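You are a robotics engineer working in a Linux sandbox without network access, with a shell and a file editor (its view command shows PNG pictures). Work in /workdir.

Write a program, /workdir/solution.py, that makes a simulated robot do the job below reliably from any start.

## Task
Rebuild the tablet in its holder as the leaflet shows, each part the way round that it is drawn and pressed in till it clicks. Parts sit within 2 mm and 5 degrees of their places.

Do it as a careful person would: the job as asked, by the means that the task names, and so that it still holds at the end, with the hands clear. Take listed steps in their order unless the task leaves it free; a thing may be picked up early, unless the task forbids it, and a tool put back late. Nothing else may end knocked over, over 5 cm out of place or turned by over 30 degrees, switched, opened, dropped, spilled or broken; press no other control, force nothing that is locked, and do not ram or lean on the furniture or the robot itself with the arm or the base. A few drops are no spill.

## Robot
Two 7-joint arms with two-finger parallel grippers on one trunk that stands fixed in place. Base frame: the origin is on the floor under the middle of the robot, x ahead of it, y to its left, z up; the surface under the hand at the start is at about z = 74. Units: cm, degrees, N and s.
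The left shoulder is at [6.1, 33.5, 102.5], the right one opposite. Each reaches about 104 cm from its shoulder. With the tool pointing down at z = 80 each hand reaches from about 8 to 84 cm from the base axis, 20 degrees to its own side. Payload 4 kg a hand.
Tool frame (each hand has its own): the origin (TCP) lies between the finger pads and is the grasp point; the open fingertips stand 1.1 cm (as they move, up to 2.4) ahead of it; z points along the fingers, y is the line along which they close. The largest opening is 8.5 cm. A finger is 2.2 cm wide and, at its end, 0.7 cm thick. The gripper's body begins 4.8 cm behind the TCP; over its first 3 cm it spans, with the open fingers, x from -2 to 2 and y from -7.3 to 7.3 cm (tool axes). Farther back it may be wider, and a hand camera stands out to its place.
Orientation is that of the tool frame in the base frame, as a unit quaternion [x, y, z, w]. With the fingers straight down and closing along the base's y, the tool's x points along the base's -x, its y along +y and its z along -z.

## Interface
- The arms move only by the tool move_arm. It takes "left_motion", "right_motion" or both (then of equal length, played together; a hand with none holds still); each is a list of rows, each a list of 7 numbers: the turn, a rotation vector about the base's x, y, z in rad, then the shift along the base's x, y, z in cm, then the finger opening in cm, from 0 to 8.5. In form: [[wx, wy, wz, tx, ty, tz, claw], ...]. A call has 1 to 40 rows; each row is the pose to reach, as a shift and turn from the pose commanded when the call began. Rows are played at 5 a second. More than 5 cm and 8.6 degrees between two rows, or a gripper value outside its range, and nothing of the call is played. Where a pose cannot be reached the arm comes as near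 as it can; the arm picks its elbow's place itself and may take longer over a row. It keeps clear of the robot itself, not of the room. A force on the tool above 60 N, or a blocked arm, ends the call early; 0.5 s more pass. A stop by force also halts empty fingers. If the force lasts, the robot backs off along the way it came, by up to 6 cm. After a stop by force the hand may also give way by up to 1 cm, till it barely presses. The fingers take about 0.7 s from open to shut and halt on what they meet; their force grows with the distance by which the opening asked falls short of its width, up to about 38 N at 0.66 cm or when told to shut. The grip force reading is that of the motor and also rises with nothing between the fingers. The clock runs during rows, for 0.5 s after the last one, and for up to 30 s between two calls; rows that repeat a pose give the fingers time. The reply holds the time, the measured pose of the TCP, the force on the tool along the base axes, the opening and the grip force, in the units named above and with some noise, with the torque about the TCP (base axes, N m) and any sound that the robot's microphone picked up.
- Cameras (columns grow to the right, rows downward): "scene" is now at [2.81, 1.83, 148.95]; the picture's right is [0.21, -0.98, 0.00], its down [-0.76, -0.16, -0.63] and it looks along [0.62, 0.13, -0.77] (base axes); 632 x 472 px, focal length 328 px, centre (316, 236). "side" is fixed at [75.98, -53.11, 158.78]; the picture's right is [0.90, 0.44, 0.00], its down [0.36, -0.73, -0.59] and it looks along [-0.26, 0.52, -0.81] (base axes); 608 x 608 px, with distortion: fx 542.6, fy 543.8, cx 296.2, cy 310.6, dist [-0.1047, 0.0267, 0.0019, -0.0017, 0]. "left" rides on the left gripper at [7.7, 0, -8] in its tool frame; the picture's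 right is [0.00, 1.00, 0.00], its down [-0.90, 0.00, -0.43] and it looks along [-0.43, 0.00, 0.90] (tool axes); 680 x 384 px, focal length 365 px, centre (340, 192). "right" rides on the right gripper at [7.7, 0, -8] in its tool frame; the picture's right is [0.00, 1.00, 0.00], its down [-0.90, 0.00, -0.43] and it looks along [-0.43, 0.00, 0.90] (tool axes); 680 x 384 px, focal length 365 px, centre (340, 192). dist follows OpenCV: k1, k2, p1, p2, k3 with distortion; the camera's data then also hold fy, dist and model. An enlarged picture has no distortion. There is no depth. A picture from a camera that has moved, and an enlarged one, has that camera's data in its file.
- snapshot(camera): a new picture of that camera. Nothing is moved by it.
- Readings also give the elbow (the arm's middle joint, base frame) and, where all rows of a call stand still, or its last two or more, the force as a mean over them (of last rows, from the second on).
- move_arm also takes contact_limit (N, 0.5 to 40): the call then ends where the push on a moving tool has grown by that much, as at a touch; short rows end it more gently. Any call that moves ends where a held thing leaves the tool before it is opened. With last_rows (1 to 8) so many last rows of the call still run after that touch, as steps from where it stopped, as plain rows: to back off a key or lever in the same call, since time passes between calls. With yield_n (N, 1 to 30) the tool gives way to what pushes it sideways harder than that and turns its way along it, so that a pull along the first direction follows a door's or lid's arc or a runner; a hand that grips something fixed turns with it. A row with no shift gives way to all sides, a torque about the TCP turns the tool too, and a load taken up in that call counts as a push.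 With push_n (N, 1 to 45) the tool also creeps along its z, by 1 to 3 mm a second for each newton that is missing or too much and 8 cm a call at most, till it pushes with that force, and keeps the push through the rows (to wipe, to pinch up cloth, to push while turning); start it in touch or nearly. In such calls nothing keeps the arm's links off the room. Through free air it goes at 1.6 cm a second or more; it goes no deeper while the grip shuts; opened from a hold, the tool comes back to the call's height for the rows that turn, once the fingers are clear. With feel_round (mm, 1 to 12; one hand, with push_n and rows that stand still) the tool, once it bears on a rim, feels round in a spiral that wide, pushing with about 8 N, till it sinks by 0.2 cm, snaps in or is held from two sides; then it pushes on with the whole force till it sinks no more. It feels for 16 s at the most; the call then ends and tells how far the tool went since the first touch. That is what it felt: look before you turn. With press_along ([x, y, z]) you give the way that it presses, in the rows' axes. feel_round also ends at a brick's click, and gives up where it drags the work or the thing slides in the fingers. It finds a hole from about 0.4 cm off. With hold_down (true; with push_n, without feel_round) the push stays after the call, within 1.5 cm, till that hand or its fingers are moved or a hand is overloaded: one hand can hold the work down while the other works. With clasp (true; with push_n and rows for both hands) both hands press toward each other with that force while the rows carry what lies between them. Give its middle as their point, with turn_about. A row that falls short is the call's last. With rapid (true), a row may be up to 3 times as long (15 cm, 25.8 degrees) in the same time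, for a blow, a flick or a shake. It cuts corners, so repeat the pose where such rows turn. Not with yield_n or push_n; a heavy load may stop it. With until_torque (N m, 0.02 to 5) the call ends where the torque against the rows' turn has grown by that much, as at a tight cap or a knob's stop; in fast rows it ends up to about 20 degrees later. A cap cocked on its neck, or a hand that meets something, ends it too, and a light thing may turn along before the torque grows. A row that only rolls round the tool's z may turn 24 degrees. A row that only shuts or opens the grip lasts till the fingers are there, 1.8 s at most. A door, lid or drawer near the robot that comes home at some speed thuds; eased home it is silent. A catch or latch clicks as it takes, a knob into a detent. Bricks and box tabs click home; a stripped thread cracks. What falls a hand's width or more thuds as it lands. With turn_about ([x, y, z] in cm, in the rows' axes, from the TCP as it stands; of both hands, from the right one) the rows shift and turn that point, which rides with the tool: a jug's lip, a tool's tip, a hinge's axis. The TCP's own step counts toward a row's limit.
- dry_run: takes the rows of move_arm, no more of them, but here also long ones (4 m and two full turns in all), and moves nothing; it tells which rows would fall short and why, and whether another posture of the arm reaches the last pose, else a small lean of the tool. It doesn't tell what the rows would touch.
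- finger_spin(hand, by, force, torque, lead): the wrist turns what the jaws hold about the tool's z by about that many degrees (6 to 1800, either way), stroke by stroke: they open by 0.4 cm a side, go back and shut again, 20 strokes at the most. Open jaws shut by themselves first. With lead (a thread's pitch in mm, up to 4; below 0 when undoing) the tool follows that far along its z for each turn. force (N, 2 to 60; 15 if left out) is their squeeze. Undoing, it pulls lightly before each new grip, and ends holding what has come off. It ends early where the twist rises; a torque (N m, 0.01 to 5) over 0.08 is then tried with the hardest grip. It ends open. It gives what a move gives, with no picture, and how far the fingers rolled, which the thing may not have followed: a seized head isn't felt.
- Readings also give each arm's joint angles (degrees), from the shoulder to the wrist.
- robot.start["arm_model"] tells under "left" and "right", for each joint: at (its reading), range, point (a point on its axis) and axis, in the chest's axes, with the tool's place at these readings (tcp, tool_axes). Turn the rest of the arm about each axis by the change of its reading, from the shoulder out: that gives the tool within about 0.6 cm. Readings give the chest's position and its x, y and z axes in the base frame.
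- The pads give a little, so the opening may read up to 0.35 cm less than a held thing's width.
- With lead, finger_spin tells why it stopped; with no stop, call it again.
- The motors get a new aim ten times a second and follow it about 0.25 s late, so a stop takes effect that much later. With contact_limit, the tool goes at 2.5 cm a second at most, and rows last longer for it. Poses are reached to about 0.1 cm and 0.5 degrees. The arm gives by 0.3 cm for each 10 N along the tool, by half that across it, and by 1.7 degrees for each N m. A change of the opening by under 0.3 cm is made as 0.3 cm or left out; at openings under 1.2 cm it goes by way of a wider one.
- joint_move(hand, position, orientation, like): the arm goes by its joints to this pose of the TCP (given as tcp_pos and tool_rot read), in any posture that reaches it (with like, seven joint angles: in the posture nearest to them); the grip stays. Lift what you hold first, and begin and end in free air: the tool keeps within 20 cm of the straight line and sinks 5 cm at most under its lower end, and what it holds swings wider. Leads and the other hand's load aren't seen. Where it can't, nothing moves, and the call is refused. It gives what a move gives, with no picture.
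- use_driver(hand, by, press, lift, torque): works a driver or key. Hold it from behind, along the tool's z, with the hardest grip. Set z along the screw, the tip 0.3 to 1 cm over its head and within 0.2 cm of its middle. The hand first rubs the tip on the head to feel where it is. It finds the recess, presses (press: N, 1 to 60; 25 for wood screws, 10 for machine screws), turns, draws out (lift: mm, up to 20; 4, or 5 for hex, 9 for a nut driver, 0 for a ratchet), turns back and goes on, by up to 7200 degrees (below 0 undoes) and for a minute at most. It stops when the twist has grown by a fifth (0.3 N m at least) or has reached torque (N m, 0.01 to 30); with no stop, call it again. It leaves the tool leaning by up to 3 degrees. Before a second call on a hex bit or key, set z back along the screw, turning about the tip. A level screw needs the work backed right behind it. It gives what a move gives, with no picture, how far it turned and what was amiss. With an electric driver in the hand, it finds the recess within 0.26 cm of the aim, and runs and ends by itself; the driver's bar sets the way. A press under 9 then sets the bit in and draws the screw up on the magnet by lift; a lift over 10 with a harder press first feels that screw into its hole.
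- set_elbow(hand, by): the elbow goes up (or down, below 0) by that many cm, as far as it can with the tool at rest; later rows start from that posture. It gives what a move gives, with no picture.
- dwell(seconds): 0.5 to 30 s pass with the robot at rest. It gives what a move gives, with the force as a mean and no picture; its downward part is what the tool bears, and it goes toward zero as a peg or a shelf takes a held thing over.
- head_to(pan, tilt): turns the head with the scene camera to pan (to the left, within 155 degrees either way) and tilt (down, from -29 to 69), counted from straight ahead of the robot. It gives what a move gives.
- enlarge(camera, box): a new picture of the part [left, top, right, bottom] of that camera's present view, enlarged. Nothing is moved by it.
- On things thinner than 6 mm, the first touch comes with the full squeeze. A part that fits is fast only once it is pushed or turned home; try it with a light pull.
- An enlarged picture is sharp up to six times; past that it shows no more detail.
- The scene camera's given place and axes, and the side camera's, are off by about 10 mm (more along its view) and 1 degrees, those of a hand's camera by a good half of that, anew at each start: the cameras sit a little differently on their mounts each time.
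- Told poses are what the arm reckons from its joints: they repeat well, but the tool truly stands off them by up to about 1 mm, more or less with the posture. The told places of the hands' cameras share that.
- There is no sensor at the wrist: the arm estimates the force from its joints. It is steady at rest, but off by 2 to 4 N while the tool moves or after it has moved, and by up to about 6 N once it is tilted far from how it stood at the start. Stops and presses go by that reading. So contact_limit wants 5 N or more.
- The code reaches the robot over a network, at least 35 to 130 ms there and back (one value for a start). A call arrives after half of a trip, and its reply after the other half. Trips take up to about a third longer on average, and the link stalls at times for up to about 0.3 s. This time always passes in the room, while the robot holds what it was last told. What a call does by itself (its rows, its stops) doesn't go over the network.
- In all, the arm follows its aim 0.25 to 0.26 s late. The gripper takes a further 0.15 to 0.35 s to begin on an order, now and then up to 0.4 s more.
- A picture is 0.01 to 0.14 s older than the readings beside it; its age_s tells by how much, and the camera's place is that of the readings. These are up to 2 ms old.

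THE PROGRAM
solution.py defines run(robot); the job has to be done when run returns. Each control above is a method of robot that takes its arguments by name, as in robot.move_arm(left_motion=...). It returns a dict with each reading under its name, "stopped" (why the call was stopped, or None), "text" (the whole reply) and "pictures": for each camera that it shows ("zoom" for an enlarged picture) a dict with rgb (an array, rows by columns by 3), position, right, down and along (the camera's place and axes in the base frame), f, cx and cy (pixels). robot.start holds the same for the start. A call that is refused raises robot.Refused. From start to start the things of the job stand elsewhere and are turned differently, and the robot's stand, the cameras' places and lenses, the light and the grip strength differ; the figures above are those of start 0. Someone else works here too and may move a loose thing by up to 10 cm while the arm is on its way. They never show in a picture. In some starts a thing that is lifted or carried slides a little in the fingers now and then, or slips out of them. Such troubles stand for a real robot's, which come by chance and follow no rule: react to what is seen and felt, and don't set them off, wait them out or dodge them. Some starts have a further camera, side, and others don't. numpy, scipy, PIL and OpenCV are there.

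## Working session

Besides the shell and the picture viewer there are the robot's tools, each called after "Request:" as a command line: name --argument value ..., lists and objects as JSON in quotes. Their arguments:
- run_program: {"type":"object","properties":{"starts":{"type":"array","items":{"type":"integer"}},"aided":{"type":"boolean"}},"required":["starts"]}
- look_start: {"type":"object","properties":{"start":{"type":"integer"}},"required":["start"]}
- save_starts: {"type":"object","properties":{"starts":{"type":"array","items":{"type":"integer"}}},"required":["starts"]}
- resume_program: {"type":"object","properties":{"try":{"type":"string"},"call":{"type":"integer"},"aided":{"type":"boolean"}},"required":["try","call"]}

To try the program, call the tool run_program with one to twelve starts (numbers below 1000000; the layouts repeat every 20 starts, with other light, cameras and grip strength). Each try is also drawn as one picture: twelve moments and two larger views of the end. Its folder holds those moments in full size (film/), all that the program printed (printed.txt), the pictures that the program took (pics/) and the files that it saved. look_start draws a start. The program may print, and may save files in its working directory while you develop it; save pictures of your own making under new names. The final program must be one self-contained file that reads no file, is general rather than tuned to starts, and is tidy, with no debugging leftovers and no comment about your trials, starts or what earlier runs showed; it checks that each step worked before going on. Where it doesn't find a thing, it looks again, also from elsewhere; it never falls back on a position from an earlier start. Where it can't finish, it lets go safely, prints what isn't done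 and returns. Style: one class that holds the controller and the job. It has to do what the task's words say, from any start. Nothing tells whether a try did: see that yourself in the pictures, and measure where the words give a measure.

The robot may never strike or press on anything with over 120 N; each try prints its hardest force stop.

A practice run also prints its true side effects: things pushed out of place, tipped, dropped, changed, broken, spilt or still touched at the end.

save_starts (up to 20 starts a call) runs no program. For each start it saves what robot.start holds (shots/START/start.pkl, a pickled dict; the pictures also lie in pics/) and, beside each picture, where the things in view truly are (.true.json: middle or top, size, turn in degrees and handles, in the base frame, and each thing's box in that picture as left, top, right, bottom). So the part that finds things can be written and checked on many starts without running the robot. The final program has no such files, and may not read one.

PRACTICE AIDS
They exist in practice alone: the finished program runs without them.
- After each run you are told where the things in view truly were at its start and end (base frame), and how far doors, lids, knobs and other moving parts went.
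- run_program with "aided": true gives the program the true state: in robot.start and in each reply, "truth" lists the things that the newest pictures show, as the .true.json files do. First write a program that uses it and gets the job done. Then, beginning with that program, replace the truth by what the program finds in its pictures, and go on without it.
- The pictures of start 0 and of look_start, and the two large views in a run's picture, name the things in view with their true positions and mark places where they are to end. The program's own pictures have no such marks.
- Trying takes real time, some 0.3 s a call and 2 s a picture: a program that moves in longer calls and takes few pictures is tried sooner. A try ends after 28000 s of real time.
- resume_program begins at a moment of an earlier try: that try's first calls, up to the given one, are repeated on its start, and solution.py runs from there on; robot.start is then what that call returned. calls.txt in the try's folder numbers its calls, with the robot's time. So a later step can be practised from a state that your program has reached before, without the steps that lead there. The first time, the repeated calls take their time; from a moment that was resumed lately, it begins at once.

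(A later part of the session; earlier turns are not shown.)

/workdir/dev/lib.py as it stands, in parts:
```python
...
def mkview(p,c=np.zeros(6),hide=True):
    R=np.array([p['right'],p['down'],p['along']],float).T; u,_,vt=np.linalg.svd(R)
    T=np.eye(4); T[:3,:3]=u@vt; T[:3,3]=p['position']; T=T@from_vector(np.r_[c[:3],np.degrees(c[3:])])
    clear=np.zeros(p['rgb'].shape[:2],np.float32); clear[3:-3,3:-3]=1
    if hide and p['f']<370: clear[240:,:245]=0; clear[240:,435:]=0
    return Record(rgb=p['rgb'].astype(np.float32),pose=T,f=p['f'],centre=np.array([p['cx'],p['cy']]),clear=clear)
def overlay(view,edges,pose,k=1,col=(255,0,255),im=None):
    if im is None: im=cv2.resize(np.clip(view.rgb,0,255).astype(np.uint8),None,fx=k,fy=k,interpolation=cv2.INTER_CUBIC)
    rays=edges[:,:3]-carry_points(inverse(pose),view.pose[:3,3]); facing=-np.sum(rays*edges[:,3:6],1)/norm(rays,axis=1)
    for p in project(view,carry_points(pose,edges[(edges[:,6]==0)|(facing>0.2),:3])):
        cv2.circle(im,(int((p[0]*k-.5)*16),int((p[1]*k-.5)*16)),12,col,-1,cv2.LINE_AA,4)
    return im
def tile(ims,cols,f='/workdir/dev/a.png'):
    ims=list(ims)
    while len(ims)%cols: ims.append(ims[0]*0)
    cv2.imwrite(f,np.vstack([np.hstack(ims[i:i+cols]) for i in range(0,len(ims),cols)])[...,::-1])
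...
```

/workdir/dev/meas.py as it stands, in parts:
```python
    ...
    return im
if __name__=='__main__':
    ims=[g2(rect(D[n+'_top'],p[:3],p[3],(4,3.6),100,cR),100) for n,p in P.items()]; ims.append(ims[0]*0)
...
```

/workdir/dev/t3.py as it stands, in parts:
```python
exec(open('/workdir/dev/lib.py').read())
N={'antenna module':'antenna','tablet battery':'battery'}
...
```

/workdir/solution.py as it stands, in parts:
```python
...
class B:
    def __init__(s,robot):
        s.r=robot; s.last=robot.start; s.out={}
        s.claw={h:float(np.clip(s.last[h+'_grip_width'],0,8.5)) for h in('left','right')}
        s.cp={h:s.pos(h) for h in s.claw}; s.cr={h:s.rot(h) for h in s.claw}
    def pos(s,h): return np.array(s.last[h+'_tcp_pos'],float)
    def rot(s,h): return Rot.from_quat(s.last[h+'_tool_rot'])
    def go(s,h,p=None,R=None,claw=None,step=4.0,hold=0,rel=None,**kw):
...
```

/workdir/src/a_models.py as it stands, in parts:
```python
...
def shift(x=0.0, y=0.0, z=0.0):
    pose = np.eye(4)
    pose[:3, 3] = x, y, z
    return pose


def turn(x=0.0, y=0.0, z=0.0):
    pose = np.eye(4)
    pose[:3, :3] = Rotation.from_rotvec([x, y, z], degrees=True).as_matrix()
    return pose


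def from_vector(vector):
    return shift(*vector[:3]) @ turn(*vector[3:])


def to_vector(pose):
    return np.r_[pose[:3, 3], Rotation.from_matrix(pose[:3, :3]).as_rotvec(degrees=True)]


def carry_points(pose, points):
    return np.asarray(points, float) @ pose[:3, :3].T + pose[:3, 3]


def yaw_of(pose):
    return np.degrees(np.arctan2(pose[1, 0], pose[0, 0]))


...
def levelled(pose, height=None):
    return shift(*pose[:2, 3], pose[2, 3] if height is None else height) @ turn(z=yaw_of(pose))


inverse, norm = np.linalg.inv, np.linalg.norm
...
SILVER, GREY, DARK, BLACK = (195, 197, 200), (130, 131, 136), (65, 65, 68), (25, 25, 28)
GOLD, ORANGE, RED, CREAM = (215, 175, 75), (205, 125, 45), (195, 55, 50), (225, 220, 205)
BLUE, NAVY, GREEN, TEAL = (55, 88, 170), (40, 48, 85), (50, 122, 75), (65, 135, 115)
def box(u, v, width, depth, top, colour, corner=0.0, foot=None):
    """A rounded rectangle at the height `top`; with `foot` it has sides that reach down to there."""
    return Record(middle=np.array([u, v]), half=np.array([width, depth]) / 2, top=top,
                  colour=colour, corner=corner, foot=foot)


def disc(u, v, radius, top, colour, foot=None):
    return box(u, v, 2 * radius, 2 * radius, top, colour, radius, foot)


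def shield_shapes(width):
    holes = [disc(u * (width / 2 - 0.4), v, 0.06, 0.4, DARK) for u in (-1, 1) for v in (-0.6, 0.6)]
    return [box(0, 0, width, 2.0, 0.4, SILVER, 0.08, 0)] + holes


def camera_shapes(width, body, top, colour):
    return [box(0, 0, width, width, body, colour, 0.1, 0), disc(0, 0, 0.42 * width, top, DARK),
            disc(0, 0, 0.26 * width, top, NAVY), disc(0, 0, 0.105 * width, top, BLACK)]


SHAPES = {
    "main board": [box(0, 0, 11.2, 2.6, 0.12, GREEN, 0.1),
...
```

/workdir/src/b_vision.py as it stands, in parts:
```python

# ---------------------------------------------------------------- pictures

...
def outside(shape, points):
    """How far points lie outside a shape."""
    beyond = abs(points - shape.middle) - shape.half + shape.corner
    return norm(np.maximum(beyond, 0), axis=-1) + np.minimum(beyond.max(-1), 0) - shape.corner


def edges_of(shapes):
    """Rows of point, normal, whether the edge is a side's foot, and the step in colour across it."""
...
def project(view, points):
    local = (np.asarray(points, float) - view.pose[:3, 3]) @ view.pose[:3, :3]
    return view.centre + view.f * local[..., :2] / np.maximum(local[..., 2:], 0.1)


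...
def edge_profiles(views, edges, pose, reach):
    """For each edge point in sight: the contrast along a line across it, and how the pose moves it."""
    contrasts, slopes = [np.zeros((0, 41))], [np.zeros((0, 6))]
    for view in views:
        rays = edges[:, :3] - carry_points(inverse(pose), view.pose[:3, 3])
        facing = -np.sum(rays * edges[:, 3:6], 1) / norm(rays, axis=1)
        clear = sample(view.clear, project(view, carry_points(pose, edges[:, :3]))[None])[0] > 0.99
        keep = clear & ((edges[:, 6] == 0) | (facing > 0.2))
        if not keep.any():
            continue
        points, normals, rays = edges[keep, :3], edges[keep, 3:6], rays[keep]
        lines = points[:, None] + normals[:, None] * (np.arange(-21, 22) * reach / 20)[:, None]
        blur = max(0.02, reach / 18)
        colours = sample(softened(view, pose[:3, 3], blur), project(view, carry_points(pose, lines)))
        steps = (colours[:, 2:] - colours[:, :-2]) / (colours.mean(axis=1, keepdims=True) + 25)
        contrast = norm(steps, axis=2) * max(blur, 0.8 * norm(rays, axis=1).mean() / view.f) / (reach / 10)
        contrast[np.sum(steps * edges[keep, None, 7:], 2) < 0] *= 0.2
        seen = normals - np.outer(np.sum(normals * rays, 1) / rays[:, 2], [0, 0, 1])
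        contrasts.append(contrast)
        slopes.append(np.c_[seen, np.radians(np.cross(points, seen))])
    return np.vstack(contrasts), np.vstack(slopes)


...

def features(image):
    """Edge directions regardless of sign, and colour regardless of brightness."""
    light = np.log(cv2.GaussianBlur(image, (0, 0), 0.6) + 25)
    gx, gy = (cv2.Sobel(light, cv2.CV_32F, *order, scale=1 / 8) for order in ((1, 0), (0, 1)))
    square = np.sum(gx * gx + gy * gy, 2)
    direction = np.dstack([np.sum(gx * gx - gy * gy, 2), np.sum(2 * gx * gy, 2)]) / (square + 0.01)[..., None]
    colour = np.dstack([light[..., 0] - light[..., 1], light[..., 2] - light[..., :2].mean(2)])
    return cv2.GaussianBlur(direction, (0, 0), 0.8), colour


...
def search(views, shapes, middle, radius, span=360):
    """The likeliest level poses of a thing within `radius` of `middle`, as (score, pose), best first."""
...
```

```bash
cd /workdir
python3 - <<'E'
s=open('src/b_vision.py').read()
s=s.replace('''        contrast[np.sum(steps * edges[keep, None, 7:], 2) < 0] *= 0.2
''','''        wanted = edges[keep, None, 7:]
        alike = (np.sum(steps * wanted, 2) + 1e-9) / (norm(steps, axis=2) * norm(wanted, axis=2) + 1e-9)
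        contrast *= np.clip(1.3 * alike, 0.15, 1)
''')
s=s.replace('''def features(image):''','''def at_height(view, pose, height):
    """The pose slid along its line of sight to another height."""
    ray = pose[:3, 3] - view.pose[:3, 3]
    return shift(*ray * (height - pose[2, 3]) / ray[2]) @ pose


def features(image):''')
open('src/b_vision.py','w').write(s)
s=open('src/a_models.py').read()
a=s.index('SHAPES = {')
open('src/a_models.py','w').write(s[:a].rstrip()+'\n')
open('src/b_zparts.py','w').write('''

# ---------------------------------------------------------------- the tablet and its parts

def part(name, shapes, span=360, across="uv", low=0.12, presses=((0, 0),)):
    """`span`: the turn after which it looks the same; `across`: the axes along which the jaws may close;
    `low`: the fingertips' height over its foot when they hold it; `presses`: where to press it in."""
    return Record(name=name, shapes=shapes, edges=edges_of(shapes), span=span, across=across, low=low,
                  presses=presses, half=shapes[0].half, height=max(shape.top for shape in shapes))


BOARD = part("main board", [
    box(0, 0, 11.2, 2.6, 0.12, GREEN, 0.1), box(4.3, 0, 0.8, 1.6, 0.35, CREAM),
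    box(-2.6, 0, 3.03, 1.63, 0.4, GOLD), box(-2.6, 0, 2.7, 1.3, 0.41, DARK),
    box(1.4, 0, 1.83, 1.63, 0.4, GOLD), box(1.4, 0, 1.5, 1.3, 0.41, DARK)],
    across="v", low=-0.12, presses=((-0.4, 0), (-2.6, 0), (1.4, 0)))
WIDE_SHIELD = part("wide shield", shield_shapes(3.4), 180)
SMALL_SHIELD = part("small shield", shield_shapes(2.2), 180, "v")
LARGE_CAMERA = part("large camera", camera_shapes(1.4, 0.48, 0.6, SILVER), 90, "u", 0.18)
SMALL_CAMERA = part("small camera", camera_shapes(1.0, 0.4, 0.5, GOLD), 90, "u", 0.15)
MOTOR = part("vibration motor", [disc(0, 0, 0.6, 0.4, SILVER, 0), disc(0, 0, 0.42, 0.4, RED)], 1)
READER = part("card reader", [
    box(0, 0, 2.23, 1.43, 0.28, CREAM, 0.1, 0), box(0, 0, 2.02, 1.22, 0.38, SILVER),
    *[box(u, v, 0.5, 0.14, 0.4, DARK) for u in (-0.5, 0.5) for v in (-0.26, 0.26)]], 180, "v", 0.05)
ANTENNA = part("antenna", [
    box(0, 0, 2.4, 0.9, 0.4, ORANGE, 0.1, 0), *[box(0.3 * k, 0, 0.13, 0.66, 0.4, GOLD) for k in range(-3, 4)]],
    180, "v")
CHARGER = part("charging board", [
    box(0, 0, 2.4, 2.0, 0.12, BLUE, 0.1), box(-0.6, 0, 0.7, 1.9, 0.46, DARK),
    box(0.73, 0, 0.84, 0.84, 0.42, SILVER, 0.1)], across="v", low=0.0)
SOCKET = part("headphone socket", [
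    box(0, 0, 1.6, 1.2, 0.55, BLUE, 0.1, 0), box(0.52, 0, 0.48, 1.08, 0.55, SILVER),
    *[box(u, 0, 0.16, 0.28, 0.55, GOLD) for u in (-0.6, -0.3, 0)]], low=0.26)
SPEAKER = part("loudspeaker", [
    box(0, 0, 2.2, 3.0, 0.6, DARK, 0.25, 0), box(0, 0, 1.8, 2.6, 0.6, GREY, 0.25)], 180, "u", 0.28)
BATTERY = part("battery", [
    box(0, 0, 5.42, 7.42, 0.46, DARK, 0.1, 0.04), box(0, 3.22, 5.26, 0.82, 0.5, GOLD),
    box(0, -2.52, 3.0, 1.22, 0.5, SILVER)], across="u", low=0.1, presses=((0, 0), (0, 2), (0, -2)))
PLATE = part("white plate", [
    box(0, 0, 9.0, 2.6, 0.4, CREAM, 0.3, 0), *[box(0.4 * k, 0, 0.12, 1.8, 0.4, GREY) for k in range(-3, 4)]],
    180, "v", 0.08, ((0, 0), (-3, 0), (3, 0)))
WINDOW = part("camera window", [box(0, 0, 2.0, 2.0, 0.4, SILVER, 0.4, 0), disc(0, 0, 0.7, 0.4, BLACK)], 90)
COVER = part("back cover", [  # its origin lies on its upper face
    box(0, 0, 20.36, 12.56, -0.05, TEAL, 0.9), disc(-8, 4.4, 0.6, 0, DARK),
    box(0, -2.2, 8.8, 2.4, 0, (55, 105, 92))])

POCKETS = [(BOARD, -0.8, 4.2), (LARGE_CAMERA, -8, 4.4), (SMALL_CAMERA, 6, 4.5), (MOTOR, -8, -0.5),
           (READER, -8, 1.9), (ANTENNA, 8, -0.9), (CHARGER, 8.2, 1.6), (SOCKET, 8.4, 4.5),
           (SPEAKER, -8, -3.8), (SPEAKER, 8, -3.8), (BATTERY, -3.1, -1.5), (BATTERY, 3.1, -1.5)]
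FLOOR = box(0, 0, 19.8, 12.0, 0, (150, 152, 152), 0.6)
TRACES = [box(u, -0.7, 0.25, 6.0, 0, ORANGE) for u in (-6.4, 6.4)]
MARKS = [box(u, v, 0.53, 0.28, 0, GOLD) for _, u, v in POCKETS]
SCREWS = [disc(u, v, 0.15, 0.02, (230, 230, 230))
          for u, v in ((-6.6, 1), (-9.3, 0.4), (-6.6, -5.2), (0, -5.6), (6.6, -5.2), (6.4, 3), (9.4, 3.3))]
TABLET = part("tablet", [
    box(0, 0, 21.2, 13.4, 0, ORANGE), box(0, 0, 20.4, 12.6, 0.37, DARK, 0.9), FLOOR, *TRACES,
    *[box(u, v, *(2 * p.half + rim), 0, colour) for p, u, v in POCKETS for rim, colour in ((0.3, DARK), (0, GREY))],
    *MARKS])
TABLET.edges = edges_of([FLOOR, *TRACES, *MARKS, *SCREWS])[len(edges_of([FLOOR])):]
TABLET.edges = TABLET.edges[(abs(abs(TABLET.edges[:, 0]) - 6.4) > 0.1) | (abs(TABLET.edges[:, 4]) < 0.99)]

# The leaflet's steps: a part, what it goes into, and its place there.
STEPS = [(thing, TABLET, shift(u, v)) for thing, u, v in POCKETS]
STEPS[1:1] = [(WIDE_SHIELD, BOARD, shift(-2.6, 0, 0.12)), (SMALL_SHIELD, BOARD, shift(1.4, 0, 0.12))]
STEPS += [(COVER, TABLET, shift(z=0.87)), (PLATE, COVER, shift(0, -2.2)), (WINDOW, COVER, shift(-8, 4.4))]

PEDESTAL, MAT, TABLE = -0.45, -1.65, -1.95  # where loose parts lie, from the tablet's floor
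DETENT = 0.1                                # a part lies this high in its place until it is pressed in
''')
E
cat > src/c_job.py <<'E'


# ---------------------------------------------------------------- the robot

DOWN = turn(y=180)
SHOULDER, WRIST, REACH = np.array([6.1, 33.5, 102.5]), 31.0, 72.5
HOME_JOINTS = [-30, 20, -25, 105, 12, 58, 70]
CORNER, ROUNDING = 0.84, 0.26  # centre and radius of a fingertip's rounded corners
HOVER, CARRY = 4.5, 1.6        # heights for looking and for carrying


def tip(width):
    """How far the fingertips stand ahead of the TCP at an opening."""
    return 2.4 - 5.715 + np.sqrt(5.715 ** 2 - ((width - 1.4) / 2) ** 2)


def tips_at(height, spin, lean, width, offset=CORNER):
    """A tool pose with the fingertips' lowest corner at a height over the origin, `offset` beside it."""
    side = 1 if lean >= 0 else -1
    return (turn(z=spin) @ shift(side * offset, 0, height + ROUNDING) @ turn(y=lean) @ DOWN
            @ shift(side * CORNER, 0, ROUNDING - tip(width)))


class Setback(Exception):
    """A step went wrong; it may be tried again."""


class Rebuild:
    """The controller of both arms, and the job."""

    def __init__(self, robot):
        self.robot, self.reply = robot, robot.start
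        self.hands = [self.new_hand("left", 1), self.new_hand("right", -1)]
        self.poses = {}   # the tablet, and the things in it that take other parts
        self.loose = {}   # for each kind of part, where such parts were last seen lying
        self.done = []    # the steps that are finished

    def new_hand(self, name, side):
        hand = Record(name=name, side=side, shoulder=SHOULDER * [1, side, 1], claw=8.5, eye=np.eye(4), parked=False)
        hand.aim = self.tool(hand)
        hand.mount = inverse(hand.aim) @ self.told_camera(self.reply["pictures"][name])
        return hand

    # ------------------------------------------------------------ moving

    def tool(self, hand):
        pose = shift(*self.reply[hand.name + "_tcp_pos"])
        pose[:3, :3] = Rotation.from_quat(self.reply[hand.name + "_tool_rot"]).as_matrix()
        return pose

    def width(self, hand):
        return self.reply[hand.name + "_grip_width"]

    def force(self, hand):
        return np.array(self.reply[hand.name + "_force"])

    @staticmethod
    def posture(hand, pose):
        """A tool pose as position, swing from straight down and spin, and the spin as the wrist has it."""
        axis = np.cross([0, 0, -1], pose[:3, 2])
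        swing = axis * np.degrees(np.arccos(np.clip(-pose[2, 2], -1, 1))) / max(norm(axis), 1e-9)
        arm = pose[:3, 3] - WRIST * pose[:3, 2] - hand.shoulder
        bearing = np.degrees(np.arctan2(arm[1], arm[0]))
        wrist = (hand.side * (yaw_of(turn(*-swing) @ pose @ DOWN) - bearing) + 25) % 360 - 25
        return np.r_[pose[:3, 3], swing, bearing + hand.side * wrist], wrist

    def reaches(self, hand, pose):
        return (norm(pose[:3, 3] - WRIST * pose[:3, 2] - hand.shoulder) <= REACH
                and 5 <= self.posture(hand, pose)[1] <= 305)

    def play(self, hand, rows, **options):
        """Plays (pose, opening) rows. The pose last commanded is kept in hand.aim."""
        hand.parked = False
        for first in range(0, len(rows), 40):
            motion = [[*Rotation.from_matrix((pose @ inverse(hand.aim))[:3, :3]).as_rotvec().tolist(),
                       *(pose[:3, 3] - hand.aim[:3, 3]).tolist(), float(claw)] for pose, claw in rows[first:first + 40]]
            self.reply = self.robot.move_arm(**{hand.name + "_motion": motion}, **options)
            hand.aim, hand.claw = rows[first:first + 40][-1]
            miss = to_vector(inverse(hand.aim) @ self.tool(hand))
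            astray = (norm(miss[:3]) > 0.6 or norm(miss[3:]) > 2) and norm(self.force(hand)) < 6
            if self.reply["stopped"] or astray or "short" in self.reply["text"]:
                hand.aim = self.tool(hand)
                raise Setback(f"the {hand.name} arm stopped: {self.reply['stopped'] or 'out of reach'}")

    def path(self, hand, *targets, pace=4.0, claw=None):
        """Rows that lead straight from the commanded pose through the targets."""
        rows, here = [], self.posture(hand, hand.aim)[0]
        for target in targets:
            way = self.posture(hand, target)[0] - here
            count = int(max(norm(way[:3]) / pace, np.hypot(norm(way[3:6]), way[6]) / 7.5)) + 1
            for k in range(1, count + 1):
                at = here + way * k / count
                rows.append((from_vector(at[:6]) @ turn(z=at[6]) @ DOWN, hand.claw if claw is None else claw))
            here = here + way
        return rows

    def move(self, hand, *targets, pace=4.0, claw=None, rest=1, **options):
        rows = self.path(hand, *targets, pace=pace, claw=claw)
        self.play(hand, rows + rows[-1:] * rest, **options)

    def travel(self, hand, target, claw=None):
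        """Takes an empty hand to a pose: up first, across, then down."""
        for other in self.hands:
            if other is not hand:
                self.park(other)
        safe = self.floor + HOVER + 2
        rise, drop = (max(0.0, safe - pose[2, 3]) for pose in (hand.aim, target))
        rows = self.path(hand, shift(z=rise) @ hand.aim) if rise > 1 else []
        ways = [shift(z=rise) @ hand.aim] * (rise > 1) + [shift(z=drop) @ target] * (drop > 1) + [target]
        rows += self.path(hand, *ways, claw=claw)[len(rows):]
        self.play(hand, rows + rows[-1:])

    def park(self, hand):
        """Takes a hand up and aside, into a posture with room for its wrist either way."""
        if hand.parked:
            return
        home = shift(40, 44 * hand.side, 102) @ turn(z=90 * hand.side) @ DOWN
        if hand.aim[2, 3] < 96:
            self.move(hand, shift(z=3) @ hand.aim, home)
        self.reply = self.robot.joint_move(hand=hand.name, position=home[:3, 3].tolist(), like=HOME_JOINTS,
                                           orientation=Rotation.from_matrix(home[:3, :3]).as_quat().tolist())
        hand.aim, hand.parked = home, True

    def leaned(self, hand, pose, pivot, least=0):
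        """The pose, tipped about a point towards the shoulder just so far that the arm reaches it."""
        away = np.r_[pivot[:2] - hand.shoulder[:2], 0]
        axis = np.cross(away, [0, 0, 1]) / norm(away)
        for angle in range(least, 62, 2):
            tipped = shift(*pivot) @ turn(*axis * angle) @ shift(*-pivot) @ pose
            if self.reaches(hand, tipped):
                return tipped
        raise Setback("a place is out of reach")

    def nearer_hand(self, place):
        return min(self.hands, key=lambda hand: norm(place - hand.shoulder))

    # ------------------------------------------------------------ looking

    @property
    def floor(self):
        return self.poses[TABLET.name][2, 3] if self.poses else 76.0

    @staticmethod
    def told_camera(picture):
        pose = shift(*picture["position"])
        axes = np.array([picture["right"], picture["down"], picture["along"]]).T
        pose[:3, :3] = Rotation.from_matrix(axes).as_matrix()
        return pose

    def look(self, hand, thing=None, pose=None, margin=0.6):
        """A picture from a hand's camera, enlarged on a thing if one is given, with the fingers masked."""
        if thing is None:
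            picture = self.robot.snapshot(camera=hand.name)["pictures"][hand.name]
        else:
            plain = self.robot.start["pictures"][hand.name]
            size = np.array(plain["rgb"].shape[1::-1], float)
            whole = Record(pose=self.tool(hand) @ hand.mount @ hand.eye, f=plain["f"], centre=size / 2)
            corners = [(u * (thing.half[0] + margin), v * (thing.half[1] + margin), 0.2)
                       for u in (-1, 1) for v in (-1, 1)]
            pixels = np.clip(project(whole, carry_points(pose, corners)), 0, size)
            half = size / 2 * np.clip(max(np.ptp(pixels, axis=0) / size), 1 / 6, 1)
            middle = np.clip((pixels.min(0) + pixels.max(0)) / 2, half, size - half)
            frame = np.r_[middle - half, middle + half].tolist()
            picture = self.robot.enlarge(camera=hand.name, box=frame)["pictures"]["zoom"]
        told = self.told_camera(picture)
        view = Record(rgb=np.asarray(picture["rgb"], np.float32), told=told, pose=told @ hand.eye, f=picture["f"],
                      centre=np.array([picture["cx"], picture["cy"]]), tool=told @ inverse(hand.mount))
        view.clear = np.zeros(view.rgb.shape[:2], np.float32)
        view.clear[4:-4, 4:-4] = 1
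        gap = max(self.width(hand), 0) / 2
        for side in (-1, 1):
            finger = [(x * wide, side * y, tip(2 * gap) + 0.1 - back) for x in (-1, 1)
                      for back, wide, thick in ((0, 1.2, 0.9), (3.7, 1.3, 1.9), (5.5, 2.0, 4.0))
                      for y in (gap - 0.05, gap + thick)]
            hull = cv2.convexHull(project(view, carry_points(view.tool, finger)).astype(np.int32))
            cv2.fillConvexPoly(view.clear, hull, 0)
        return view

    def view_from_above(self, hand, place, distance, spin=None, lean=0):
        """Brings a hand's camera over a place, and takes a picture."""
        camera = hand.mount @ hand.eye
        pose = (shift(*place) @ turn(z=hand.side * 180 if spin is None else spin) @ DOWN
                @ shift(*-camera[:3, 3] + distance * np.array([0.25, 0, -0.97])))
        self.travel(hand, self.leaned(hand, pose, place, lean), claw=8.5)
        return self.look(hand)

    # ------------------------------------------------------------ the tablet and the cameras

    def find_tablet(self):
        for place in np.array([(60, 6, 76), (60, 24, 76), (60, -16, 76), (46, 4, 76)], float):
            view = self.view_from_above(self.nearer_hand(place), place, 36)
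            score, pose = search([view], TABLET.shapes, place, 22)[0]
            if score > 0.4:
                self.poses[TABLET.name] = pose
                return
        raise Setback("the tablet is not to be seen")

    def calibrate(self, hand):
        """Finds how a hand's camera really sits, from views of the empty tablet and a touch of its floor."""
        sightings, tablet = [], self.poses[TABLET.name]
        for spin, lean in ((180, 0), (250, 0), (180, 24), (100, 0), (30, 0)):
            view = self.view_from_above(hand, tablet[:3, 3], 22, hand.side * spin, lean)
            guess = search([view], TABLET.shapes, tablet[:3, 3], 4)[0][1]
            fits = [fit([view], TABLET.edges, at_height(view, guess, guess[2, 3] + rise), 0.5, [1, 1, 1, 1, 1, 2])
                    for rise in np.arange(-2, 2.1, 0.5)]
            pose, match = max(fits, key=lambda entry: entry[1])
            if match > 0.5:
                sightings.append((view.told, inverse(view.pose) @ pose))
                tablet = self.solve_eye(hand, sightings, tablet)
        if len(sightings) < 3:
            raise Setback("the tablet's marks are not to be seen")
        touch = self.pressing_pose(hand, tablet @ shift(-3.1 * hand.side, -2.5), 0)
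        self.travel(hand, shift(z=1) @ touch, claw=0.5)
        self.move(hand, shift(z=-0.6) @ touch, pace=0.25)
        felt = tablet[2, 3] + self.tool(hand)[2, 3] - touch[2, 3]
        if felt - tablet[2, 3] < -0.45:
            felt = None
        self.move(hand, shift(z=HOVER) @ touch)
        self.poses[TABLET.name] = self.solve_eye(hand, sightings, tablet, felt)

    @staticmethod
    def solve_eye(hand, sightings, tablet, floor=None):
        def misfit(values):
            eye, pose = from_vector(values[:6]), shift(*values[6:9]) @ turn(z=values[9])
            errors = [to_vector(inverse(pose) @ told @ eye @ seen) / [0.04, 0.04, 0.05, 0.2, 0.2, 0.07]
                      for told, seen in sightings]
            return np.r_[np.ravel(errors), values[:6], 0 if floor is None else (values[8] - floor) / 0.01]

        values = least_squares(misfit, np.r_[to_vector(hand.eye), tablet[:3, 3], yaw_of(tablet)], loss="soft_l1").x
        hand.eye = from_vector(values[:6])
        return shift(*values[6:9]) @ turn(z=values[9])

    def refresh(self, hand, base):
        """Where a thing that takes parts is, as this hand sees it in its present posture."""
        edges = base.edges
        for thing, into, seat in self.done:
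            if into is base:
                edges = edges[outside(thing.shapes[0], edges[:, :2] - seat[:2, 3]) > 0.1]
        view = self.look(hand, base, self.poses[base.name])
        pose, match = fit([view], edges, self.poses[base.name], 0.25, [0.1, 0.1, 0.04, 0, 0, 0.1])
        return pose if match > 0.3 and norm(pose[:3, 3] - self.poses[base.name][:3, 3]) < 0.3 else self.poses[base.name]

    # ------------------------------------------------------------ finding parts

    def missing(self, thing):
        needed = sum(step[0] is thing for step in STEPS) - sum(step[0] is thing for step in self.done)
        return needed - len(self.loose.setdefault(thing.name, []))

    def survey(self, place, things):
        """Looks round a place for things, and notes where they lie."""
        hand, place = self.nearer_hand(place), np.r_[place[:2], self.floor + PEDESTAL]
        wide = self.view_from_above(hand, place, 32)
        for thing in things:
            taken = self.loose.setdefault(thing.name, []) + [
                self.poses[base.name] @ seat for other, base, seat in self.done if other is thing]
            for score, guess in search([wide], thing.shapes, place, 17, thing.span)[:4]:
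                if score < 0.3 or not self.missing(thing):
                    break
                if any(norm(guess[:2, 3] - pose[:2, 3]) < thing.half.min() for pose in taken):
                    continue
                view = self.look(hand, thing, guess, 1.0)
                fits = [fit([view], thing.edges, at_height(view, guess, self.floor + level), 0.6, [1, 1, 0.1, 0, 0, 8])
                        for level in (PEDESTAL, (MAT + TABLE) / 2, 0.3)]
                pose, match = max(fits, key=lambda entry: entry[1] + 0.03 * (entry is fits[0]))
                if match > 0.72:
                    self.loose[thing.name].append(pose)

    def survey_table(self):
        tablet = self.poses[TABLET.name]
        things = list({step[0].name: step[0] for step in STEPS if step[0] is not COVER}.values())
        for u, large in ((26, False), (-26, True)):
            self.survey(carry_points(tablet, (u, -2, 0)), [t for t in things if (t.half.max() > 3) == large])

    def find(self, thing, last_seen=None):
        """Where a part of this kind lies; looks for it if that is not known."""
        tablet = self.poses[TABLET.name]
        side = -1 if thing.half.max() > 3 else 1
        places = [] if last_seen is None else [last_seen]
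        places += [carry_points(tablet, (side * u, v, 0)) for u, v in (
            (26, -2), (34, -10), (18, -12), (34, 6), (18, 4), (0, -4), (0, -18), (46, -4), (-22, -4))]
        for place in places:
            if self.loose.get(thing.name):
                break
            self.survey(place, [thing])
        if not self.loose.get(thing.name):
            raise Setback("it is not to be seen")
        return self.loose[thing.name].pop(0)

    def measure(self, hand, thing, pose, over):
        """A lying part's exact pose, from two pictures; the hand ends `over` it."""
        inward = np.r_[hand.shoulder[:2] - pose[:2, 3], 0]
        views, rays = [], []
        for stand in (shift(*7 * inward / norm(inward)) @ over, over):
            self.travel(hand, stand)
            views.append(self.look(hand, thing, pose, 1.0))
            pose, match = fit(views[-1:], thing.edges, pose, 0.9, [1, 1, 0, 0, 0, 5])
            if match < 0.55:
                raise Setback("it does not lie where it was seen")
            rays.append((pose[:3, 3] - views[-1].pose[:3, 3], views[-1].pose[:3, 3]))
        (first, start), (second, end) = rays
        far = np.linalg.lstsq(np.c_[second, -first], start - end, rcond=None)[0][0]
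        pose[:3, 3] = end + far * second
        pose, match = fit(views, thing.edges, pose, 0.15, [0.3, 0.3, 0.3, 0, 0, 2])
        if match < 0.6:
            raise Setback("it does not lie flat where it was seen")
        for level in self.floor + np.array([PEDESTAL, MAT, TABLE]):
            if abs(pose[2, 3] - level) < 0.15:
                pose = at_height(views[-1], pose, (pose[2, 3] + level) / 2)
        return pose

    # ------------------------------------------------------------ handling parts

    def plan(self, thing, pose, goal, steepest):
        """The hand and grip that take a part from its pose to the goal with the least lean, or None."""
        plans = []
        turns = range(0, 360, max(thing.span, 90))
        for hand, axis, flip, twin in itertools.product(self.hands, thing.across, (0, 180), turns):
            spin, width = flip + 90 * (axis == "u"), 2 * thing.half["uv".index(axis)]
            for lean in sorted(range(-steepest // 4 * 2, steepest + 1, 2), key=abs):
                offset = min(CORNER, 0.09 / np.tan(np.radians(max(abs(lean), 1))))
                grip = tips_at(thing.low, spin, lean, width, offset)
                ends = [shift(z=HOVER) @ end @ grip for end in (pose @ turn(z=twin), goal)]
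                if all(self.reaches(hand, end) for end in ends):
                    wrists = [self.posture(hand, end)[1] for end in ends]
                    cost = (max(lean, -2 * lean) + 2 * hand.parked + 0.02 * abs(wrists[0] - wrists[1])
                            + 0.03 * max(0, 30 - min(wrists)) + 0.03 * max(0, max(wrists) - 270))
                    plans.append(Record(cost=cost, hand=hand, grip=grip, width=width, twin=turn(z=twin)))
                    break
        return min(plans, key=lambda plan: plan.cost, default=None)

    def pick(self, thing, pose, plan):
        """Grips a lying part and lifts it. Gives its pose in the tool's frame."""
        hand, pose = plan.hand, pose @ plan.twin
        self.travel(hand, shift(z=HOVER) @ pose @ plan.grip, claw=plan.width + 1.0)
        pose = self.measure(hand, thing, pose, shift(z=HOVER) @ pose @ plan.grip)
        grasp = pose @ plan.grip
        self.move(hand, shift(z=1.5) @ grasp, rest=0)
        self.move(hand, grasp, pace=0.4)
        self.move(hand, grasp, claw=plan.width - 0.3, rest=3)
        view = self.look(hand, thing, pose)
        pose, match = fit([view], thing.edges, pose, 0.3, [0.2, 0.2, 0, 0, 0, 3])
        if match < 0.5 or abs(self.width(hand) - plan.width) > 0.25:
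            raise Setback("the grip missed it")
        self.move(hand, shift(z=max(1, self.floor + CARRY - pose[2, 3])) @ grasp, pace=0.7, rest=0)
        return inverse(view.tool) @ pose

    def in_hand(self, hand, thing, held):
        """Checks that a part is still held as it was. Gives its present pose in the tool's frame."""
        view = self.look(hand, thing, self.tool(hand) @ held)
        pose, match = fit([view], thing.edges, view.tool @ held, 0.4, [0.2, 0.2, 0, 0, 0, 2])
        if match < 0.5:
            raise Setback("it slipped in the fingers")
        return inverse(view.tool) @ pose

    def set_down(self, plan, thing, held, goal, base=None):
        """Carries a held part over the goal, lowers it and lets go. With a base the goal is a place in that."""
        hand = plan.hand
        place = goal if base is None else self.poses[base.name] @ goal
        height = max(self.floor, place[2, 3]) + CARRY
        self.move(hand, levelled(hand.aim @ held, height) @ inverse(held), levelled(place, height) @ inverse(held),
                  pace=3.0, rest=2)
        held = self.in_hand(hand, thing, held)
        if base is not None:
            place = self.refresh(hand, base) @ goal
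        target = place @ inverse(held)
        self.move(hand, shift(z=0.5) @ target, pace=0.5)
        self.move(hand, shift(z=-0.05) @ target, pace=0.15)
        self.move(hand, hand.aim, claw=plan.width + 0.35, rest=3)
        self.move(hand, shift(z=0.8) @ target, pace=0.3, rest=0)
        self.move(hand, shift(z=HOVER) @ target)
        return place

    def pressing_pose(self, hand, frame, top):
        """The pose in which a hand's shut fingertips touch the height `top` over a frame's origin."""
        poses = [(max(lean, -2 * lean) + 0.02 * abs(self.posture(hand, pose)[1] - self.posture(hand, hand.aim)[1]), pose)
                 for lean in range(-12, 41, 2) for spin in range(0, 360, 90)
                 for pose in [frame @ tips_at(top, spin, lean, 0.5, CORNER if lean == 0 else 0)]
                 if self.reaches(hand, shift(z=HOVER) @ pose)]
        if not poses:
            raise Setback("a place is out of reach")
        return min(poses, key=lambda entry: entry[0])[1]

    def press(self, hand, frame, top):
        """Presses on a spot with shut fingertips, harder and harder. Tells whether it clicked."""
        touch = self.pressing_pose(hand, frame, top)
        self.travel(hand, shift(z=HOVER) @ touch, claw=0.5)
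        self.move(hand, shift(z=0.5) @ touch, pace=2, rest=2)
        rest, clicked = self.force(hand)[2], False
        for depth in np.arange(0.4, 4, 0.4):
            self.move(hand, shift(z=-depth) @ touch, pace=0.3, rest=0)
            clicked = "snap" in self.reply["text"] or "click" in self.reply["text"]
            if clicked or abs(self.force(hand)[2] - rest) > 42:
                break
        self.move(hand, shift(z=0.5) @ touch, pace=0.6, rest=0)
        self.move(hand, shift(z=HOVER) @ touch)
        return clicked

    def check(self, hand, thing, place):
        """How far a part lies from a place: sideways in cm, and turned in degrees."""
        pose, match = fit([self.look(hand, thing, place)], thing.edges, place, 0.5, [0.3, 0.3, 0, 0, 0, 4])
        error = to_vector(inverse(place) @ pose)
        return (norm(error[:2]), abs(error[5]), pose) if match > 0.5 else (np.inf, np.inf, place)

    # ------------------------------------------------------------ the job

    def fit_part(self, thing, base, seat):
        goal = shift(z=DETENT) @ seat
        pose = self.find(thing)
        plan = self.plan(thing, pose, self.poses[base.name] @ goal, 24)
        if plan is None:
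            raise Setback("it is out of reach")
        place = self.set_down(plan, thing, self.pick(thing, pose, plan), goal, base)
        off, turned, pose = self.check(plan.hand, thing, place)
        if not any(self.press(plan.hand, place @ shift(*spot), thing.height) for spot in thing.presses):
            raise Setback("it does not click in")
        off, turned, pose = self.check(plan.hand, thing, shift(z=-DETENT) @ place)
        self.poses[thing.name] = pose

    def run(self):
        for hand in self.hands:
            self.park(hand)
        self.find_tablet()
        for hand in self.hands:
            self.calibrate(hand)
        self.survey_table()
        for step in STEPS[:14]:
            try:
                self.fit_part(*step)
            except Setback as trouble:
                print(f"{step[0].name}: {trouble}")
                for hand in self.hands:
                    if not hand.parked:
                        self.move(hand, hand.aim, claw=min(8.5, self.width(hand) + 0.6), rest=3)
                        self.move(hand, shift(z=4) @ hand.aim)
            self.done.append(step)
        for hand in self.hands:
            self.park(hand)


def run(robot):
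    Rebuild(robot).run()
E
cat > dev/debug.py <<'E'


# ======== development hooks ========
import time as _time, pickle as _pickle
np.set_printoptions(precision=2, suppress=True, linewidth=220)
_LOG = open("log.txt", "w"); _VIEWS = []; _J = [None]
def log(*a):
    print("%6.1f" % _J[0].reply["time_s"], *a, file=_LOG); _LOG.flush()
def _v(p): return to_vector(p).round(2)
def _wrap(name, after):
    orig = getattr(Rebuild, name)
    def f(self, *a, **k):
        try: r = orig(self, *a, **k)
        except Setback as e:
            log("  !!", name, e); raise
        after(self, r, *a, **k); return r
    setattr(Rebuild, name, f)
_init = Rebuild.__init__
def _i(self, robot): _init(self, robot); _J[0] = self
Rebuild.__init__ = _i
_fit = fit
def fit(views, edges, pose, reach, spread):
    r = _fit(views, edges, pose, reach, spread)
    for v in views[-1:]:
        if getattr(v, "best", (0, 0, -1))[2] < r[1] or len(views) > 1: v.best = (edges, r[0], r[1], pose)
    return r
def _look(self, v, hand, thing=None, pose=None, margin=0):
    import inspect
    v.tag = "%d %s %s %s" % (len(_VIEWS), inspect.stack()[2].function, hand.name[0], thing.name if thing else ""); v.t = self.reply["time_s"]
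    _VIEWS.append(v)
    for o in _VIEWS[-12:-11]: o.rgb8 = o.rgb.astype(np.uint8)
_wrap("look", _look)
def _play(self, r, hand, rows, **k):
    t = self.reply["text"]; extra = [l for l in t.split("\n") if not l.startswith(("left", "right", "time", "chest", "head"))]
    if extra: log("   text:", [e[:200] for e in extra])
    if VERBOSE:
        import inspect
        fn = [s.function for s in inspect.stack()[2:5] if s.function not in ("f", "move", "travel")][:1]
        log("     ", fn, hand.name[0], "err", self.tool(hand)[:3, 3] - hand.aim[:3, 3], "F", self.force(hand), "w", self.width(hand), self.reply[hand.name + "_grip_force"], "q", np.round(self.reply[hand.name + "_joint angles"]).astype(int))
VERBOSE = True
_wrap("play", _play)
_wrap("find_tablet", lambda s, r: log("tablet", _v(s.poses["tablet"])))
_wrap("calibrate", lambda s, r, h: log("eye", h.name, _v(h.eye), "tablet", _v(s.poses["tablet"])))
_se = Rebuild.solve_eye
def _solve(hand, sightings, tablet, floor=None):
    r = _se(hand, sightings, tablet, floor)
    if len(sightings) >= 5 or floor: log("  solve", _v(hand.eye), _v(r), floor)
    if floor:
        for t, s in sightings: log("      res", _v(inverse(r) @ t @ hand.eye @ s))
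    return r
Rebuild.solve_eye = staticmethod(_solve)
_wrap("survey", lambda s, r, p, things: log("survey", p, {t.name: [(_v(q)[[0, 1, 2, 5]]).tolist() for q in s.loose[t.name]] for t in things}))
_wrap("plan", lambda s, r, t, p, g, *a: log("PLAN", t.name, r and (r.hand.name, "cost %.1f" % r.cost, "w", r.width, "post", s.posture(r.hand, g @ r.grip)[0][3:])))
_wrap("measure", lambda s, r, h, t, p, o: log("  measured", _v(r), "z-floor %.2f" % (r[2, 3] - s.floor), "match %.2f" % _VIEWS[-1].best[2]))
_wrap("pick", lambda s, r, t, p, plan: log("  held", _v(plan.grip @ r), "match %.2f" % _VIEWS[-1].best[2], "w", s.width(plan.hand)))
_wrap("in_hand", lambda s, r, h, t, held: log("  slid", _v(inverse(held) @ r), "match %.2f" % _VIEWS[-1].best[2]))
_wrap("refresh", lambda s, r, h, b: log("  refresh", _v(inverse(s.poses[b.name]) @ r), "match %.2f" % _VIEWS[-1].best[2]))
_wrap("check", lambda s, r, h, t, p: log("  CHECK", _v(inverse(p) @ r[2]), "match %.2f" % _VIEWS[-1].best[2]))
_wrap("press", lambda s, r, *a: log("  PRESS", r))
_run = run
def run(robot):
    t0 = _time.time()
    try: _run(robot)
    finally:
        log("real", _time.time() - t0, "cpu", _time.process_time(), "views", len(_VIEWS))
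        out = []
        for v in _VIEWS:
            d = dict(vars(v)); d.pop("rgb8", None); d["rgb"] = cv2.imencode(".jpg", v.rgb.astype(np.uint8), [1, 97, cv2.IMWRITE_JPEG_SAMPLING_FACTOR, cv2.IMWRITE_JPEG_SAMPLING_FACTOR_444])[1]; d["clear"] = cv2.imencode(".png", v.clear.astype(np.uint8))[1]
            out.append(d)
        _pickle.dump(out, open("views.pkl", "wb"))
E
sed -i '/_VIEWS\[-12:-11\]/d; s/^    _VIEWS.append(v)$/    _VIEWS.append(v)\n    for o in _VIEWS[-40:-39]: o.rgb = o.rgb.astype(np.uint8); o.clear = o.clear.astype(np.uint8)/' dev/debug.py
cat > dev/build.py <<'E'
import glob,sys
s=''.join(open(f).read() for f in sorted(glob.glob('/workdir/src/*.py')))
if 'final' not in sys.argv: s+=open('/workdir/dev/debug.py').read()
for f in sys.argv[1:]:
    if f.endswith('.py'): s+=open(f).read()
open('/workdir/solution.py','w').write(s); compile(s,'solution.py','exec')
E
cat > dev/views.py <<'E'
# usage: views.py RUN COLS SCALE  index|a-b|word ...
exec(open('/workdir/dev/lib.py').read())
def load(run):
    run=sorted(glob.glob('/workdir/runs/*'))[-1] if run=='-' else glob.glob('/workdir/runs/%03d_*'%int(run))[0]
    V=[Record(**d) for d in pickle.load(open(run+'/views.pkl','rb'))]
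    return V
def unpack(v):
    if v.rgb.ndim<3: v.rgb=cv2.imdecode(v.rgb,1).astype(np.float32); v.clear=cv2.imdecode(v.clear,0).astype(np.float32)
    return v
if __name__=='__main__':
    V=load(sys.argv[1]); cols=int(sys.argv[2]); k=float(sys.argv[3]); sel=[]
    for a in sys.argv[4:]:
        if a.isdigit(): sel.append(V[int(a)])
        elif a[0].isdigit(): i,j=map(int,a.split('-')); sel+=V[i:j+1]
        else: sel+=[v for v in V if all(w in v.tag for w in a.split('+'))]
    ims=[]
    for v in sel:
        unpack(v); im=cv2.resize(v.rgb.astype(np.uint8),None,fx=k,fy=k,interpolation=cv2.INTER_AREA if k<1 else cv2.INTER_CUBIC)
        cs,_=cv2.findContours(cv2.resize(v.clear,im.shape[1::-1]).astype(np.uint8),cv2.RETR_LIST,cv2.CHAIN_APPROX_SIMPLE); cv2.drawContours(im,cs,-1,(0,160,0),1)
        if hasattr(v,'best'): overlay(v,v.best[0],v.best[1],k,im=im)
        cv2.putText(im,v.tag+(' %.2f'%v.best[2] if hasattr(v,'best') else ''),(3,14),0,0.45,(255,255,0),1); ims.append(im)
    tile(ims,cols)
E
python3 dev/build.py && python3 dev/t3.py 2>&1 | tail -3
```

```text
(no output)
```

Request:
run_program --starts '[4]' --aided true

```text
start 4: the program crashed; ended at 43 s after 14 calls; force stops 0; side effects: none; picture: runs/015_start4/film.png
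truly, at the start (base frame, cm): main board middle [67.8, 30.0, 75.7], turned -75.0 degrees; large camera middle [50.1, -20.5, 75.8], turned -62.0 degrees; small camera middle [51.1, -33.0, 75.8], turned -62.0 degrees; card reader middle [58.8, -34.9, 75.7], turned 34.0 degrees; vibration motor middle [43.4, -31.1, 75.7], turned -57.0 degrees; headphone socket middle [45.3, -23.4, 75.8], turned -56.0 degrees; charging board middle [46.3, -35.8, 75.7], turned -57.0 degrees; antenna module middle [53.0, -25.3, 75.7], turned 31.0 degrees; loudspeaker middle [40.5, -26.3, 75.8], turned -58.0 degrees; loudspeaker middle [49.2, -40.6, 75.8], turned -56.0 degrees; tablet battery middle [58.2, 32.3, 75.7], turned -74.0 degrees; tablet battery middle [60.7, 23.1, 75.7], turned -73.0 degrees; wide shield middle [55.9, -30.1, 75.7], turned 32.0 degrees; small shield middle [54.0, -37.8, 75.7], turned -62.0 degrees; back cover middle [77.6, -30.0, 77.0], turned -116.0 degrees; camera window middle [48.2, -28.2, 75.7], turned -61.0 degrees
truly, at the end (base frame, cm): main board middle [67.8, 30.0, 75.7], turned -75.0 degrees; large camera middle [50.1, -20.5, 75.8], turned -62.0 degrees; small camera middle [51.1, -33.0, 75.8], turned -62.0 degrees; card reader middle [58.8, -34.9, 75.7], turned 34.0 degrees; vibration motor middle [43.4, -31.1, 75.7], turned -57.0 degrees; headphone socket middle [45.3, -23.4, 75.8], turned -56.0 degrees; charging board middle [46.3, -35.8, 75.7], turned -57.0 degrees; antenna module middle [53.0, -25.3, 75.7], turned 31.0 degrees; loudspeaker middle [40.5, -26.3, 75.8], turned -58.0 degrees; loudspeaker middle [49.2, -40.6, 75.8], turned -56.0 degrees; tablet battery middle [58.2, 32.3, 75.7], turned -74.0 degrees; tablet battery middle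 [60.7, 23.1, 75.7], turned -73.0 degrees; wide shield middle [55.9, -30.1, 75.7], turned 32.0 degrees; small shield middle [54.0, -37.8, 75.7], turned -62.0 degrees; back cover middle [77.6, -30.0, 77.0], turned -116.0 degrees; camera window middle [48.2, -28.2, 75.7], turned -61.0 degrees
Traceback (most recent call last):
  File "solution.py", line 858, in run
    try: _run(robot)
         ~~~~^^^^^^^
  File "solution.py", line 795, in run
    Rebuild(robot).run()
    ~~~~~~~~~~~~~~~~~~^^
  File "solution.py", line 778, in run
    self.calibrate(hand)
    ~~~~~~~~~~~~~~^^^^^^
  File "solution.py", line 808, in f
    try: r = orig(self, *a, **k)
             ~~~~^^^^^^^^^^^^^^^
  File "solution.py", line 567, in calibrate
    self.travel(hand, shift(z=1) @ touch, claw=0.5)
    ~~~~~~~~~~~^^^^^^^^^^^^^^^^^^^^^^^^^^^^^^^^^^^^
  File "solution.py", line 463, in travel
    ways = [shift(z=rise) @ hand.aim] * (rise > 1) + [shift(z=drop) @ target] * (drop > 1) + [target]
                                                     ~~~~~~~~~~~~~~~~~~~~~~~~~^~~~~~~~~~~~
TypeError: can't multiply sequence by non-int of type 'numpy.bool'
```

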